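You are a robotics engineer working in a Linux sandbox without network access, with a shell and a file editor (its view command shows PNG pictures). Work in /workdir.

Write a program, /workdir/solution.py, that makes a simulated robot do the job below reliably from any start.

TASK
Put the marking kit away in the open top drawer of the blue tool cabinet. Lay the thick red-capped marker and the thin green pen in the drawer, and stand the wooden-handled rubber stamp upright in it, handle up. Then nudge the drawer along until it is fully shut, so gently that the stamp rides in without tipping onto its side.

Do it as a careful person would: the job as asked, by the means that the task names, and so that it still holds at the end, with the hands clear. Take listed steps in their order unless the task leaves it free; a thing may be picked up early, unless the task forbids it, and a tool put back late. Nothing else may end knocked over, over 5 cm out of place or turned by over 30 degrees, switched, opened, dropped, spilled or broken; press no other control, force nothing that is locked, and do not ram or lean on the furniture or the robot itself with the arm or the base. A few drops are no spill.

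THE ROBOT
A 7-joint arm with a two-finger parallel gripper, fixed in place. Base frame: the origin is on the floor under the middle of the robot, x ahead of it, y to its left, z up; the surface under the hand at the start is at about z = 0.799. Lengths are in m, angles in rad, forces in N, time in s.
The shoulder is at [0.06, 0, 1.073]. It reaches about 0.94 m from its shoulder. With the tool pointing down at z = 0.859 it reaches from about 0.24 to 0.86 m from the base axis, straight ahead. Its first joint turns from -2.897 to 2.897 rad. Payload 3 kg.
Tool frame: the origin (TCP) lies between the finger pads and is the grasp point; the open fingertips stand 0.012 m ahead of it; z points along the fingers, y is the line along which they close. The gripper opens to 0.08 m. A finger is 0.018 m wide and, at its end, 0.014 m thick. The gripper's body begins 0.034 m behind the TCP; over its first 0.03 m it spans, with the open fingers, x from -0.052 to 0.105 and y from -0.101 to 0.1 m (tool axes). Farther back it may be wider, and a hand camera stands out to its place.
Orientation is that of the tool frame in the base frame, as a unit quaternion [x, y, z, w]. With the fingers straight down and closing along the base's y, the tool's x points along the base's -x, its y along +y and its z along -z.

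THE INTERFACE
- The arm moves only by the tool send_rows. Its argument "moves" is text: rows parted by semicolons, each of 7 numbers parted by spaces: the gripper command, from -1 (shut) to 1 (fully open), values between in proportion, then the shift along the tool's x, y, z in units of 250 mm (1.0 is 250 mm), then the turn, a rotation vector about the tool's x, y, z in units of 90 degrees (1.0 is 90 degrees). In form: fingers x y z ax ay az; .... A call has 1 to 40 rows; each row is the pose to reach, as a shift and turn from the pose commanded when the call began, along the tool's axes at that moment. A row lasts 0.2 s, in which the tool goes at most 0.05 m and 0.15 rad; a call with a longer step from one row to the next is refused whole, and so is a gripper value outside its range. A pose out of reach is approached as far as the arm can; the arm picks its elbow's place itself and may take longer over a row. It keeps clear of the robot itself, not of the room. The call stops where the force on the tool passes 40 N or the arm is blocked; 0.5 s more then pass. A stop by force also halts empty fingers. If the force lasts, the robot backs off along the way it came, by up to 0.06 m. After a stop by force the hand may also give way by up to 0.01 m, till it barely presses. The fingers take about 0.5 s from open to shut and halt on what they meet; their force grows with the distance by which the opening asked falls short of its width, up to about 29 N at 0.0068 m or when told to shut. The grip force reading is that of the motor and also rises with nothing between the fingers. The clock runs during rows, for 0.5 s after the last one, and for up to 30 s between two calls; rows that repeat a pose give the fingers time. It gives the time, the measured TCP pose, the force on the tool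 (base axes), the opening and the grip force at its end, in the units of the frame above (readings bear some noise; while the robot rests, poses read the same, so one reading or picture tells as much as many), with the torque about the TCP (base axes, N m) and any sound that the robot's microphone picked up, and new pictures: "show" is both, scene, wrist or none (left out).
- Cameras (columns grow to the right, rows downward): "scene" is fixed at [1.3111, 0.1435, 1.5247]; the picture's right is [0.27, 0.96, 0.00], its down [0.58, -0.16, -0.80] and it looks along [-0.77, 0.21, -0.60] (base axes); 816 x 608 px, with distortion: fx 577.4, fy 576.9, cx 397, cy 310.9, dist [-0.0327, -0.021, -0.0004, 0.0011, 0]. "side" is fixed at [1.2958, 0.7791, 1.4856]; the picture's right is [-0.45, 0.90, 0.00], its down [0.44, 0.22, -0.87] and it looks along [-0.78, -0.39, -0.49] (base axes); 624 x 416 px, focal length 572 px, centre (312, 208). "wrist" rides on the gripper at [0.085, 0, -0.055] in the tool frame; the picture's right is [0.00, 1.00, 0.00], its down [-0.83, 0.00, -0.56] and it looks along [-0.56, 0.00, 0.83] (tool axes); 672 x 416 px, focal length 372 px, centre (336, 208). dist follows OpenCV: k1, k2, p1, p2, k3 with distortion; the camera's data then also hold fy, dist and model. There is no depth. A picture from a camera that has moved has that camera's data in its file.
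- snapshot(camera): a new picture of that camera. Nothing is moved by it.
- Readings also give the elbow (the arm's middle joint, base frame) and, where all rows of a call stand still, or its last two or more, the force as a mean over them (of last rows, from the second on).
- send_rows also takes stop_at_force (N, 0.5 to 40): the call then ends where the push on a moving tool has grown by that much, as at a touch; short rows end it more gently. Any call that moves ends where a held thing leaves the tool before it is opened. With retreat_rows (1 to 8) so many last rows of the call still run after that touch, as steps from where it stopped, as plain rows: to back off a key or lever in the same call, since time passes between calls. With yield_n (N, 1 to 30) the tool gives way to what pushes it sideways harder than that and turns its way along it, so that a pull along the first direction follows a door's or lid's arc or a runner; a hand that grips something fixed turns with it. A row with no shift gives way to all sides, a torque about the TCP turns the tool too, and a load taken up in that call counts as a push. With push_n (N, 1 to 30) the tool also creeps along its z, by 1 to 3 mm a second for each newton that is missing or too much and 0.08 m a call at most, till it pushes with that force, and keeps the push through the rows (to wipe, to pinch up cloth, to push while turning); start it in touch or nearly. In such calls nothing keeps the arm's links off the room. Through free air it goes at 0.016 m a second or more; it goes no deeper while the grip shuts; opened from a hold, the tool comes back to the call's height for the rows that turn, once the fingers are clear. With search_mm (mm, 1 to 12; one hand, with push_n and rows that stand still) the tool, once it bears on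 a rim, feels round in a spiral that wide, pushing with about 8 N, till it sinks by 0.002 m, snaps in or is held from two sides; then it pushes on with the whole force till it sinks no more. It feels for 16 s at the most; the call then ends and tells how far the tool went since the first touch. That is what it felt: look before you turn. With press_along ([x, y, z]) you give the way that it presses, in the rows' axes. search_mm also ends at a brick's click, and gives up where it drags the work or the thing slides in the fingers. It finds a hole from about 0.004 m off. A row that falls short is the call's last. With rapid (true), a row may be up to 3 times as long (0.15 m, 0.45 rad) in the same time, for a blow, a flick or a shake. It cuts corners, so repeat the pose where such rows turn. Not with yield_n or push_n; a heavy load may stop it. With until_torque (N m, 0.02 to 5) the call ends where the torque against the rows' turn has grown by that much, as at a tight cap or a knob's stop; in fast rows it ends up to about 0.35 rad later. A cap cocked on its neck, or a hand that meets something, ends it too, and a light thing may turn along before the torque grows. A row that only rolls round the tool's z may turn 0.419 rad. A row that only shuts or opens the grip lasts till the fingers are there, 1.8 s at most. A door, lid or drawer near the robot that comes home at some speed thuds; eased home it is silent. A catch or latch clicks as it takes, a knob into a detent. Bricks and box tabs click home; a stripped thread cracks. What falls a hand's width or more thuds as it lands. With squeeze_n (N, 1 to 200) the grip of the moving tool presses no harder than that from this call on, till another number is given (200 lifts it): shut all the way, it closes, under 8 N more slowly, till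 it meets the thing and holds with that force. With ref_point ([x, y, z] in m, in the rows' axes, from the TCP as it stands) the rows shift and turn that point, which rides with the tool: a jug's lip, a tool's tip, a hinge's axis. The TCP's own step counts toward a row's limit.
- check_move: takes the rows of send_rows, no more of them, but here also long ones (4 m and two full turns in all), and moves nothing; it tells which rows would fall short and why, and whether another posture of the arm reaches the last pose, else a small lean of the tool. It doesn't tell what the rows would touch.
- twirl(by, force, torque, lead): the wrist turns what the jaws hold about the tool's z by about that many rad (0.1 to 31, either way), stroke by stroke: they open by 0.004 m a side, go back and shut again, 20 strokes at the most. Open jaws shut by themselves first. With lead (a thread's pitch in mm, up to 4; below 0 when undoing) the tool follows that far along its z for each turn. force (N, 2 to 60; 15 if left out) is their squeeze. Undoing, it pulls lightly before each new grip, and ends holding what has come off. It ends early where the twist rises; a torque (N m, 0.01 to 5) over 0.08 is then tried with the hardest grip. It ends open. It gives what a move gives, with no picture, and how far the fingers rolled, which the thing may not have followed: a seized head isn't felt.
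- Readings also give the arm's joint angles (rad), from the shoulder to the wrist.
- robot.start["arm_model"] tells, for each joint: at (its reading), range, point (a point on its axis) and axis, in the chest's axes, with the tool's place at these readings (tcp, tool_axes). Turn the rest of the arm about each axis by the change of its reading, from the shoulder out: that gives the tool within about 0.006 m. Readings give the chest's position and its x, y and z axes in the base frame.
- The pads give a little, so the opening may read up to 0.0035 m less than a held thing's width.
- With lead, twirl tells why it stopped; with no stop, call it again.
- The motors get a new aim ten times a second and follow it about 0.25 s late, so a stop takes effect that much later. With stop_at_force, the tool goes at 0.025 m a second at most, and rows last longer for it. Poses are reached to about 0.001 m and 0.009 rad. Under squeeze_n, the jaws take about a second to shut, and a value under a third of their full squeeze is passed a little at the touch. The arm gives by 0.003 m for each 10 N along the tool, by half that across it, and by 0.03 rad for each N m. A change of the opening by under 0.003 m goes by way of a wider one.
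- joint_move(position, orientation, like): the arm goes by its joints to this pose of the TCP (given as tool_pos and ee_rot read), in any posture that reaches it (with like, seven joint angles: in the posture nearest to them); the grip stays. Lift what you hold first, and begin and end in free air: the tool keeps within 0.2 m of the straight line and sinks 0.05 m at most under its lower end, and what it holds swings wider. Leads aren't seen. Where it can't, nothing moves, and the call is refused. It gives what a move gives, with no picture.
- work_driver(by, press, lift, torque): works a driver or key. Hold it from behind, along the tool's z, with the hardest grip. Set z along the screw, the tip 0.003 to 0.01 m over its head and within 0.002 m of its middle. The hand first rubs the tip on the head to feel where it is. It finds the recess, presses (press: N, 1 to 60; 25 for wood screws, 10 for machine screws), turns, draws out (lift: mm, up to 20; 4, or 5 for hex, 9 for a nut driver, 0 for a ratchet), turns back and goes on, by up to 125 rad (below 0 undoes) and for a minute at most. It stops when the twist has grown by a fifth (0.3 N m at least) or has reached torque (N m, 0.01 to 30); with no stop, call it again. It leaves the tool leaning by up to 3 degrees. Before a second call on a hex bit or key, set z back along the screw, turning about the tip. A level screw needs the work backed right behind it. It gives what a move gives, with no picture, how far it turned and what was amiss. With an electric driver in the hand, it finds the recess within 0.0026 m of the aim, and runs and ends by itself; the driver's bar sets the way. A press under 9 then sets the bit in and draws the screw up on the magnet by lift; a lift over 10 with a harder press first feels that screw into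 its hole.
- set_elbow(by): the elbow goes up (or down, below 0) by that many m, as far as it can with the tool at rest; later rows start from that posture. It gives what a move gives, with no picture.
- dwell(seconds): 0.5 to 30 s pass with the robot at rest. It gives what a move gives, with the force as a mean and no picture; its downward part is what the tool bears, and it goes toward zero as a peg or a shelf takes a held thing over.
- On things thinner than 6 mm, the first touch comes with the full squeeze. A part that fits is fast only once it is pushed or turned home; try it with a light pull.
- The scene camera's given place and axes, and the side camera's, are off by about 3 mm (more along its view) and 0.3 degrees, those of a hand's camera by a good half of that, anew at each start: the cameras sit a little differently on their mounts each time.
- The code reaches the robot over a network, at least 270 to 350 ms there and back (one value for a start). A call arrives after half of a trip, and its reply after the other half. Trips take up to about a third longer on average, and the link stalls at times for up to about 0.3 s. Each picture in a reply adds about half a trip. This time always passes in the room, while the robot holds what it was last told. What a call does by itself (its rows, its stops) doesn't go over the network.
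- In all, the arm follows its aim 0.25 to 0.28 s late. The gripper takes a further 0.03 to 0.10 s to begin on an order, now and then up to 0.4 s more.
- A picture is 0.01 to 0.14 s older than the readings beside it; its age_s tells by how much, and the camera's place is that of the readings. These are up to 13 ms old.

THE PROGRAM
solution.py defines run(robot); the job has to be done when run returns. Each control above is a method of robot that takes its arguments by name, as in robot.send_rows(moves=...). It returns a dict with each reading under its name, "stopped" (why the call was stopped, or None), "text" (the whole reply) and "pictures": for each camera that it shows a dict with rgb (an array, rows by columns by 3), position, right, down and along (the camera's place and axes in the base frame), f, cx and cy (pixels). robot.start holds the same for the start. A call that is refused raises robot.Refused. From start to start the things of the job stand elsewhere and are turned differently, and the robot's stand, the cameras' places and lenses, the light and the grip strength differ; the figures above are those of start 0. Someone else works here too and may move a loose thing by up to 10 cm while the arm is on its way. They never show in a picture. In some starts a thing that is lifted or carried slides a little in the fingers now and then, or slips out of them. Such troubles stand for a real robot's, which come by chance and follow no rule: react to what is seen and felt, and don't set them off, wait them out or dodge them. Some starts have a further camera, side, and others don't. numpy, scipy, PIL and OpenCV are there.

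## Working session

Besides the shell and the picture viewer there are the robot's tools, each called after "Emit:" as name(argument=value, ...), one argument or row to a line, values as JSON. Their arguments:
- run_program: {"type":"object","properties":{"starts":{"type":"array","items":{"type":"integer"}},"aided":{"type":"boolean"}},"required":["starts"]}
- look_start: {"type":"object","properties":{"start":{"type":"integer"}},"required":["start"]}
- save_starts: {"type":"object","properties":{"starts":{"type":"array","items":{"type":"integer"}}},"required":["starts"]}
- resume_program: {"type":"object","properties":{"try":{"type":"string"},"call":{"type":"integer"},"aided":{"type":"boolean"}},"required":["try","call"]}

Start 0 reads:
t: 0.0
tool_pos: [0.3987, 0.2834, 1.1871]
ee_rot: [0.0, 1.0, 0.0, 0.0]
ft_force: [0.0, 0.1, -0.6]
torque: [-0.02, 0.03, 0.0]
grip_width: 0.0799
gripper_force: 0.1
joint angles: [0.665, -0.375, 0.028, 2.166, 0.01, 1.351, 0.688]
elbow: [0.0273, -0.024, 1.3986]
chest position: [0.0, 0.0002, 1.073]
chest axes: [[1.0, 0.0, 0.0], [0.0, 1.0, 0.0], [0.0, 0.0, 1.0]]
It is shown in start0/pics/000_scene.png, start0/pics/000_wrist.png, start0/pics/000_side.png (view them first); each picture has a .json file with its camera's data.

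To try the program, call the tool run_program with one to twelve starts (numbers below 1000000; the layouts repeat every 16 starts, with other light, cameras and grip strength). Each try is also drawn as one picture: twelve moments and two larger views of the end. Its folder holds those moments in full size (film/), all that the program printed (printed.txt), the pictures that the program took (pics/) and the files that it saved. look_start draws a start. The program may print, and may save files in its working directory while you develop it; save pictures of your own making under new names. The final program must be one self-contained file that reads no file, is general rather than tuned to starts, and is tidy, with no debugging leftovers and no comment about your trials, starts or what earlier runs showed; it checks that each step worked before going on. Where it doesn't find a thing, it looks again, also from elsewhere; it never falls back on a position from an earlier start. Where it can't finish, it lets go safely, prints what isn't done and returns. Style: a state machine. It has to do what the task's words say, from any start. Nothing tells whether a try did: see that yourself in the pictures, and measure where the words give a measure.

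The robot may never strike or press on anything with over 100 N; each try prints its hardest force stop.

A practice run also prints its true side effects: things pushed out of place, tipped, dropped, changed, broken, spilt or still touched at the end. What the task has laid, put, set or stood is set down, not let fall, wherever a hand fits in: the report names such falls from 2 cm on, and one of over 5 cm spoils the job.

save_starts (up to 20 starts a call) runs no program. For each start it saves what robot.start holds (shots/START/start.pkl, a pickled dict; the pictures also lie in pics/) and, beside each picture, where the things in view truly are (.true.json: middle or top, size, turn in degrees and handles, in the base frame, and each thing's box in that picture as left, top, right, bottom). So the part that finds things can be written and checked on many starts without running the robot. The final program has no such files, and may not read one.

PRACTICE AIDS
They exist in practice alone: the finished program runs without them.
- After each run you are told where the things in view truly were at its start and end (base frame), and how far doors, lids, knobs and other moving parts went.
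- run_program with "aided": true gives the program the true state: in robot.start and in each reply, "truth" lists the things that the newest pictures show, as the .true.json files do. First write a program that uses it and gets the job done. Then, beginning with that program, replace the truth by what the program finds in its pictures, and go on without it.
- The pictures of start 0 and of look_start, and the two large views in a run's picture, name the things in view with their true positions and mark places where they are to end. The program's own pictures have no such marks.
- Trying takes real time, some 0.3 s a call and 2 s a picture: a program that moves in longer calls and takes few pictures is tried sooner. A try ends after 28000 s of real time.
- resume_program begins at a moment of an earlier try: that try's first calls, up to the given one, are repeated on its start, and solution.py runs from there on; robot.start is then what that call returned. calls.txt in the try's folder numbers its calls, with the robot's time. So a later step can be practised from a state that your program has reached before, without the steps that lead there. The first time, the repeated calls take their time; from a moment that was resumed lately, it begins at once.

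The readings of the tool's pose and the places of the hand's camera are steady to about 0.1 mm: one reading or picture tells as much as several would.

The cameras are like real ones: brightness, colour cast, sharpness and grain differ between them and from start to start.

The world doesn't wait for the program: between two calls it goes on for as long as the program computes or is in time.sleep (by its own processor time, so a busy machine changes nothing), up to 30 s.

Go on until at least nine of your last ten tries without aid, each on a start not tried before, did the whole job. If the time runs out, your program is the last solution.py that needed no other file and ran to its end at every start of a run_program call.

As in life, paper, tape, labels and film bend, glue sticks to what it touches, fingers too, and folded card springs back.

```bash
cd /workdir; ls -laR . | head -50; cat start0/pics/*.json; nproc; free -g; python3 -c "import cv2, scipy, numpy; print(cv2.__version__, scipy.__version__, numpy.__version__)"; python3 --version; pip list 2>/dev/null
```

```text
.:
total 16
drwxr-xr-x  4 agent agent 4096 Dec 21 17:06 .
drwxr-xr-x 22 root  root  4096 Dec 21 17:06 ..
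drwxr-xr-x  2 agent agent 4096 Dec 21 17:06 pics
drwxr-xr-x  3 agent agent 4096 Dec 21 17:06 start0

./pics:
total 8
drwxr-xr-x 2 agent agent 4096 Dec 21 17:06 .
drwxr-xr-x 4 agent agent 4096 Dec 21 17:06 ..

./start0:
total 12
drwxr-xr-x 3 agent agent 4096 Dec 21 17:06 .
drwxr-xr-x 4 agent agent 4096 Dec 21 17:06 ..
drwxr-xr-x 2 agent agent 4096 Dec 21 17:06 pics

./start0/pics:
total 1252
drwxr-xr-x 2 agent agent   4096 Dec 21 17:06 .
drwxr-xr-x 3 agent agent   4096 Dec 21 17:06 ..
-rw-r--r-- 1 agent agent    276 Jan  1  1970 000_scene.json
-rw-r--r-- 1 agent agent 592361 Jan  1  1970 000_scene.png
-rw-r--r-- 1 agent agent    197 Jan  1  1970 000_side.json
-rw-r--r-- 1 agent agent 351169 Jan  1  1970 000_side.png
-rw-r--r-- 1 agent agent    195 Jan  1  1970 000_wrist.json
-rw-r--r-- 1 agent agent 314857 Jan  1  1970 000_wrist.png
{"position": [1.3111, 0.1435, 1.5247], "right": [0.2668, 0.9637, 0.0], "down": [0.5765, -0.1596, -0.8014], "along": [-0.7723, 0.2138, -0.5982], "f": 577.4, "cx": 397.0, "cy": 310.9, "fy": 576.9, "dist": [-0.0327, -0.021, -0.0004, 0.0011, 0], "model": "radial", "age_s": 0.132}{"position": [1.2958, 0.7791, 1.4856], "right": [-0.4459, 0.8951, 0.0], "down": [0.4366, 0.2175, -0.873], "along": [-0.7814, -0.3892, -0.4878], "f": 571.5, "cx": 312.0, "cy": 208.0, "age_s": 0.121}{"position": [0.3143, 0.2838, 1.2433], "right": [0.0007, 1.0, 0.0015], "down": [0.8275, -0.0014, 0.5614], "along": [0.5614, 0.0009, -0.8275], "f": 371.9, "cx": 336.0, "cy": 208.0, "age_s": 0.122}2
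               total        used        free      shared  buff/cache   available
Mem:               3           0           3           0           0           3
Swap:              0           0           0
4.12.0 1.16.1 2.3.5
Python 3.13.15
```

View /workdir/start0/pics/000_scene.png

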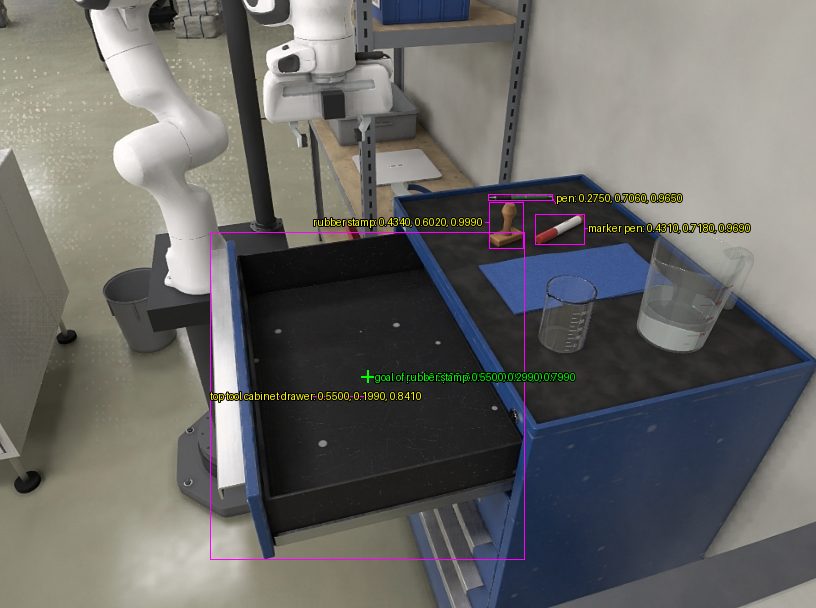

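View /workdir/start0/pics/000_wrist.png

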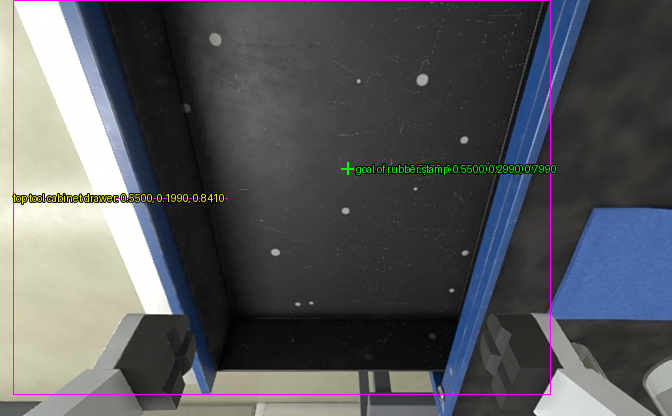

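View /workdir/start0/pics/000_side.png

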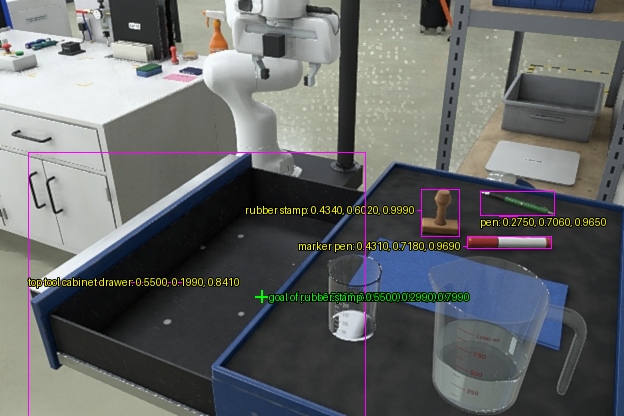

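Emit:
save_starts(
  starts=[0,1,2,3,4,5,6,7,8,9,10,11,12,13,14,15],
)

```text
shots/0: start.pkl, pics/000_scene.true.json, pics/000_wrist.true.json, pics/000_side.true.json
shots/1: start.pkl, pics/000_scene.true.json, pics/000_wrist.true.json, pics/000_side.true.json
shots/2: start.pkl, pics/000_scene.true.json, pics/000_wrist.true.json, pics/000_side.true.json
shots/3: start.pkl, pics/000_scene.true.json, pics/000_wrist.true.json, pics/000_side.true.json
shots/4: start.pkl, pics/000_scene.true.json, pics/000_wrist.true.json, pics/000_side.true.json
shots/5: start.pkl, pics/000_scene.true.json, pics/000_wrist.true.json, pics/000_side.true.json
shots/6: start.pkl, pics/000_scene.true.json, pics/000_wrist.true.json, pics/000_side.true.json
shots/7: start.pkl, pics/000_scene.true.json, pics/000_wrist.true.json, pics/000_side.true.json
shots/8: start.pkl, pics/000_scene.true.json, pics/000_wrist.true.json, pics/000_side.true.json
shots/9: start.pkl, pics/000_scene.true.json, pics/000_wrist.true.json, pics/000_side.true.json
shots/10: start.pkl, pics/000_scene.true.json, pics/000_wrist.true.json, pics/000_side.true.json
shots/11: start.pkl, pics/000_scene.true.json, pics/000_wrist.true.json, pics/000_side.true.json
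shots/12: start.pkl, pics/000_scene.true.json, pics/000_wrist.true.json, pics/000_side.true.json
shots/13: start.pkl, pics/000_scene.true.json, pics/000_wrist.true.json, pics/000_side.true.json
shots/14: start.pkl, pics/000_scene.true.json, pics/000_wrist.true.json, pics/000_side.true.json
shots/15: start.pkl, pics/000_scene.true.json, pics/000_wrist.true.json, pics/000_side.true.json
```

```bash
cd /workdir; ls -R shots/0 shots/1; cat shots/0/pics/000_scene.true.json; echo; python3 -c "
import pickle, numpy as np
s=pickle.load(open('shots/0/start.pkl','rb'))
for k,v in s.items():
    if k=='pictures':
        for c,p in v.items():
            print(c,{a:(b if a!='rgb' else b.shape) for a,b in p.items()})
    else: print(k,v)
"
```

```text
shots/0:
pics
start.pkl

shots/0/pics:
000_scene.json
000_scene.png
000_scene.true.json
000_side.json
000_side.png
000_side.true.json
000_wrist.json
000_wrist.png
000_wrist.true.json

shots/1:
pics
start.pkl

shots/1/pics:
000_scene.json
000_scene.png
000_scene.true.json
000_side.json
000_side.png
000_side.true.json
000_wrist.json
000_wrist.png
000_wrist.true.json
{"time_s": 0.0, "things": [{"name": "marker pen", "centre": [0.431, 0.718, 0.969], "size": [0.135, 0.02, 0.018], "yaw": -65.0, "tilt": 0, "foot_top_z": [0.96, 0.978], "box": [535, 214, 584, 244]}, {"name": "top tool cabinet drawer inside", "top": [0.55, 0.299, 0.799], "size": [0.6, 0.402], "yaw": 0.0}, {"name": "pen", "centre": [0.275, 0.706, 0.965], "size": [0.142, 0.012, 0.01], "yaw": -102.0, "tilt": 0, "foot_top_z": [0.96, 0.97], "box": [488, 194, 552, 200]}, {"name": "rubber stamp", "centre": [0.434, 0.602, 0.999], "size": [0.062, 0.03, 0.078], "yaw": -72.0, "tilt": 0, "foot_top_z": [0.96, 1.038], "box": [489, 202, 523, 248]}, {"name": "top tool cabinet drawer", "centre":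 [0.55, 0.199, 0.841], "handles": [[0.55, 0.046, 0.912]], "moves": "slides", "axis": [0.0, -1.0, 0.0], "now": 0.36, "shut_open": [0.0, 0.375], "box": [210, 232, 524, 559]}]}
stopped None
text t: 0.0
tool_pos: [0.3987, 0.2834, 1.1871]
ee_rot: [0.0, 1.0, 0.0, 0.0]
ft_force: [0.0, 0.1, -0.6]
torque: [-0.02, 0.03, 0.0]
grip_width: 0.0799
gripper_force: 0.1
joint angles: [0.665, -0.375, 0.028, 2.166, 0.01, 1.351, 0.688]
elbow: [0.0273, -0.024, 1.3986]
chest position: [0.0, 0.0002, 1.073]
chest axes: [[1.0, 0.0, 0.0], [0.0, 1.0, 0.0], [0.0, 0.0, 1.0]]
t 0.0
tool_pos [0.3987, 0.2834, 1.1871]
ee_rot [0.0, 1.0, 0.0, 0.0]
ft_force [0.0, 0.1, -0.6]
torque [-0.02, 0.03, 0.0]
grip_width 0.0799
gripper_force 0.1
joint angles [0.665, -0.375, 0.028, 2.166, 0.01, 1.351, 0.688]
elbow [0.0273, -0.024, 1.3986]
chest position [0.0, 0.0002, 1.073]
chest axes [[1.0, 0.0, 0.0], [0.0, 1.0, 0.0], [0.0, 0.0, 1.0]]
scene {'position': array([1.3111, 0.1435, 1.5247]), 'right': array([0.2668, 0.9637, 0.    ]), 'down': array([ 0.5765, -0.1596, -0.8014]), 'along': array([-0.7723,  0.2138, -0.5982]), 'f': 577.4, 'cx': 397.0, 'cy': 310.9, 'fy': 576.9, 'dist': array([-0.0327, -0.021 , -0.0004,  0.0011,  0.    ]), 'model': 'radial', 'age_s': 0.132, 'rgb': (608, 816, 3)}
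wrist {'position': array([0.3143, 0.2838, 1.2433]), 'right': array([7.0e-04, 1.0e+00, 1.5e-03]), 'down': array([ 0.8275, -0.0014,  0.5614]), 'along': array([ 0.5614,  0.0009, -0.8275]), 'f': 371.9, 'cx': 336.0, 'cy': 208.0, 'age_s': 0.122, 'rgb': (416, 672, 3)}
side {'position': array([1.2958, 0.7791, 1.4856]), 'right': array([-0.4459,  0.8951,  0.    ]), 'down': array([ 0.4366,  0.2175, -0.873 ]), 'along': array([-0.7814, -0.3892, -0.4878]), 'f': 571.5, 'cx': 312.0, 'cy': 208.0, 'age_s': 0.121, 'rgb': (416, 624, 3)}
arm_model {'at': [0.66462, -0.37542, 0.02723, 2.16543, 0.0103, 1.35141, 0.68766], 'range': [[-2.86234, 2.86234], [-1.72788, 1.72788], [-2.86234, 2.86234], [0.10472, 3.03687], [-2.86234, 2.86234], [-0.57596, 3.12414], [-3.64774, 2.07694]], 'point': [[0.06, 0.0, 0.0], [0.06, 0.0, 0.0], [-0.0312, -0.0714, 0.294], [0.0278, -0.0224, 0.3242], [0.3308, 0.2276, 0.3211], [0.3308, 0.2276, 0.3211], [0.3987, 0.2835, 0.2141]], 'axis': [[0.0, 0.0, 1.0], [-0.6168, 0.7871, 0.0], [-0.2885, -0.2261, 0.9304], [-0.6365, 0.7712, -0.01], [0.7541, 0.6196, -0.2177], [-0.6348, 0.7727, 0.0], [-0.0001, -0.0001, -1.0]], 'slides': [False, False, False, False, False, False, False], 'tcp': [0.3987, 0.2835, 0.1141], 'tool_axes': [[-1.0, -0.0001, 0.0001], [-0.0001, 1.0, -0.0001], [-0.0001, -0.0001, -1.0]]}
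```

```bash
cd /workdir; mkdir -p dev; python3 -c "
import pickle, numpy as np, cv2
for cam in ['scene','wrist','side']:
  for g in range(4):
    ims=[]
    for i in range(g*4,g*4+4):
        s=pickle.load(open(f'shots/{i}/start.pkl','rb'))
        if cam in s['pictures']:
            im=s['pictures'][cam]['rgb'][:,:,::-1].copy()
        else: im=np.zeros((416,624,3),np.uint8)
        print(i,cam,im.shape, s['tool_pos'])
        cv2.putText(im,str(i),(10,30),0,1,(0,255,255),2)
        ims.append(im)
    H=max(i.shape[0] for i in ims);W=max(i.shape[1] for i in ims)
    ims=[cv2.copyMakeBorder(i,0,H-i.shape[0],0,W-i.shape[1],0) for i in ims]
    cv2.imwrite(f'dev/m_{cam}_{g}.jpg',np.vstack([np.hstack(ims[:2]),np.hstack(ims[2:])]),[1,92])
"
```

```text
0 scene (608, 816, 3) [0.3987, 0.2834, 1.1871]
1 scene (608, 816, 3) [0.0747, -0.486, 1.1629]
2 scene (608, 816, 3) [0.1389, 0.4349, 1.2076]
3 scene (608, 816, 3) [0.0736, 0.3669, 1.2466]
4 scene (608, 816, 3) [0.4768, 0.1973, 1.242]
5 scene (608, 816, 3) [0.2652, 0.2742, 1.2574]
6 scene (608, 816, 3) [0.3842, 0.1406, 1.1672]
7 scene (608, 816, 3) [0.5247, 0.0405, 1.2205]
8 scene (608, 816, 3) [0.0668, 0.4175, 1.2111]
9 scene (608, 816, 3) [0.4485, 0.2862, 1.2358]
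10 scene (608, 816, 3) [0.3383, 0.17, 1.251]
11 scene (608, 816, 3) [0.2286, 0.3267, 1.2268]
12 scene (608, 816, 3) [0.5083, -0.1847, 1.1917]
13 scene (608, 816, 3) [0.0357, -0.5056, 1.2475]
14 scene (608, 816, 3) [0.0395, 0.4088, 1.2465]
15 scene (608, 816, 3) [0.0793, 0.529, 1.1786]
0 wrist (416, 672, 3) [0.3987, 0.2834, 1.1871]
1 wrist (416, 672, 3) [0.0747, -0.486, 1.1629]
2 wrist (416, 672, 3) [0.1389, 0.4349, 1.2076]
3 wrist (416, 672, 3) [0.0736, 0.3669, 1.2466]
4 wrist (416, 672, 3) [0.4768, 0.1973, 1.242]
5 wrist (416, 672, 3) [0.2652, 0.2742, 1.2574]
6 wrist (416, 672, 3) [0.3842, 0.1406, 1.1672]
7 wrist (416, 672, 3) [0.5247, 0.0405, 1.2205]
8 wrist (416, 672, 3) [0.0668, 0.4175, 1.2111]
9 wrist (416, 672, 3) [0.4485, 0.2862, 1.2358]
10 wrist (416, 672, 3) [0.3383, 0.17, 1.251]
11 wrist (416, 672, 3) [0.2286, 0.3267, 1.2268]
12 wrist (416, 672, 3) [0.5083, -0.1847, 1.1917]
13 wrist (416, 672, 3) [0.0357, -0.5056, 1.2475]
14 wrist (416, 672, 3) [0.0395, 0.4088, 1.2465]
15 wrist (416, 672, 3) [0.0793, 0.529, 1.1786]
0 side (416, 624, 3) [0.3987, 0.2834, 1.1871]
1 side (416, 624, 3) [0.0747, -0.486, 1.1629]
2 side (416, 624, 3) [0.1389, 0.4349, 1.2076]
3 side (416, 624, 3) [0.0736, 0.3669, 1.2466]
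4 side (416, 624, 3) [0.4768, 0.1973, 1.242]
5 side (416, 624, 3) [0.2652, 0.2742, 1.2574]
6 side (416, 624, 3) [0.3842, 0.1406, 1.1672]
7 side (416, 624, 3) [0.5247, 0.0405, 1.2205]
8 side (416, 624, 3) [0.0668, 0.4175, 1.2111]
9 side (416, 624, 3) [0.4485, 0.2862, 1.2358]
10 side (416, 624, 3) [0.3383, 0.17, 1.251]
11 side (416, 624, 3) [0.2286, 0.3267, 1.2268]
12 side (416, 624, 3) [0.5083, -0.1847, 1.1917]
13 side (416, 624, 3) [0.0357, -0.5056, 1.2475]
14 side (416, 624, 3) [0.0395, 0.4088, 1.2465]
15 side (416, 624, 3) [0.0793, 0.529, 1.1786]
```

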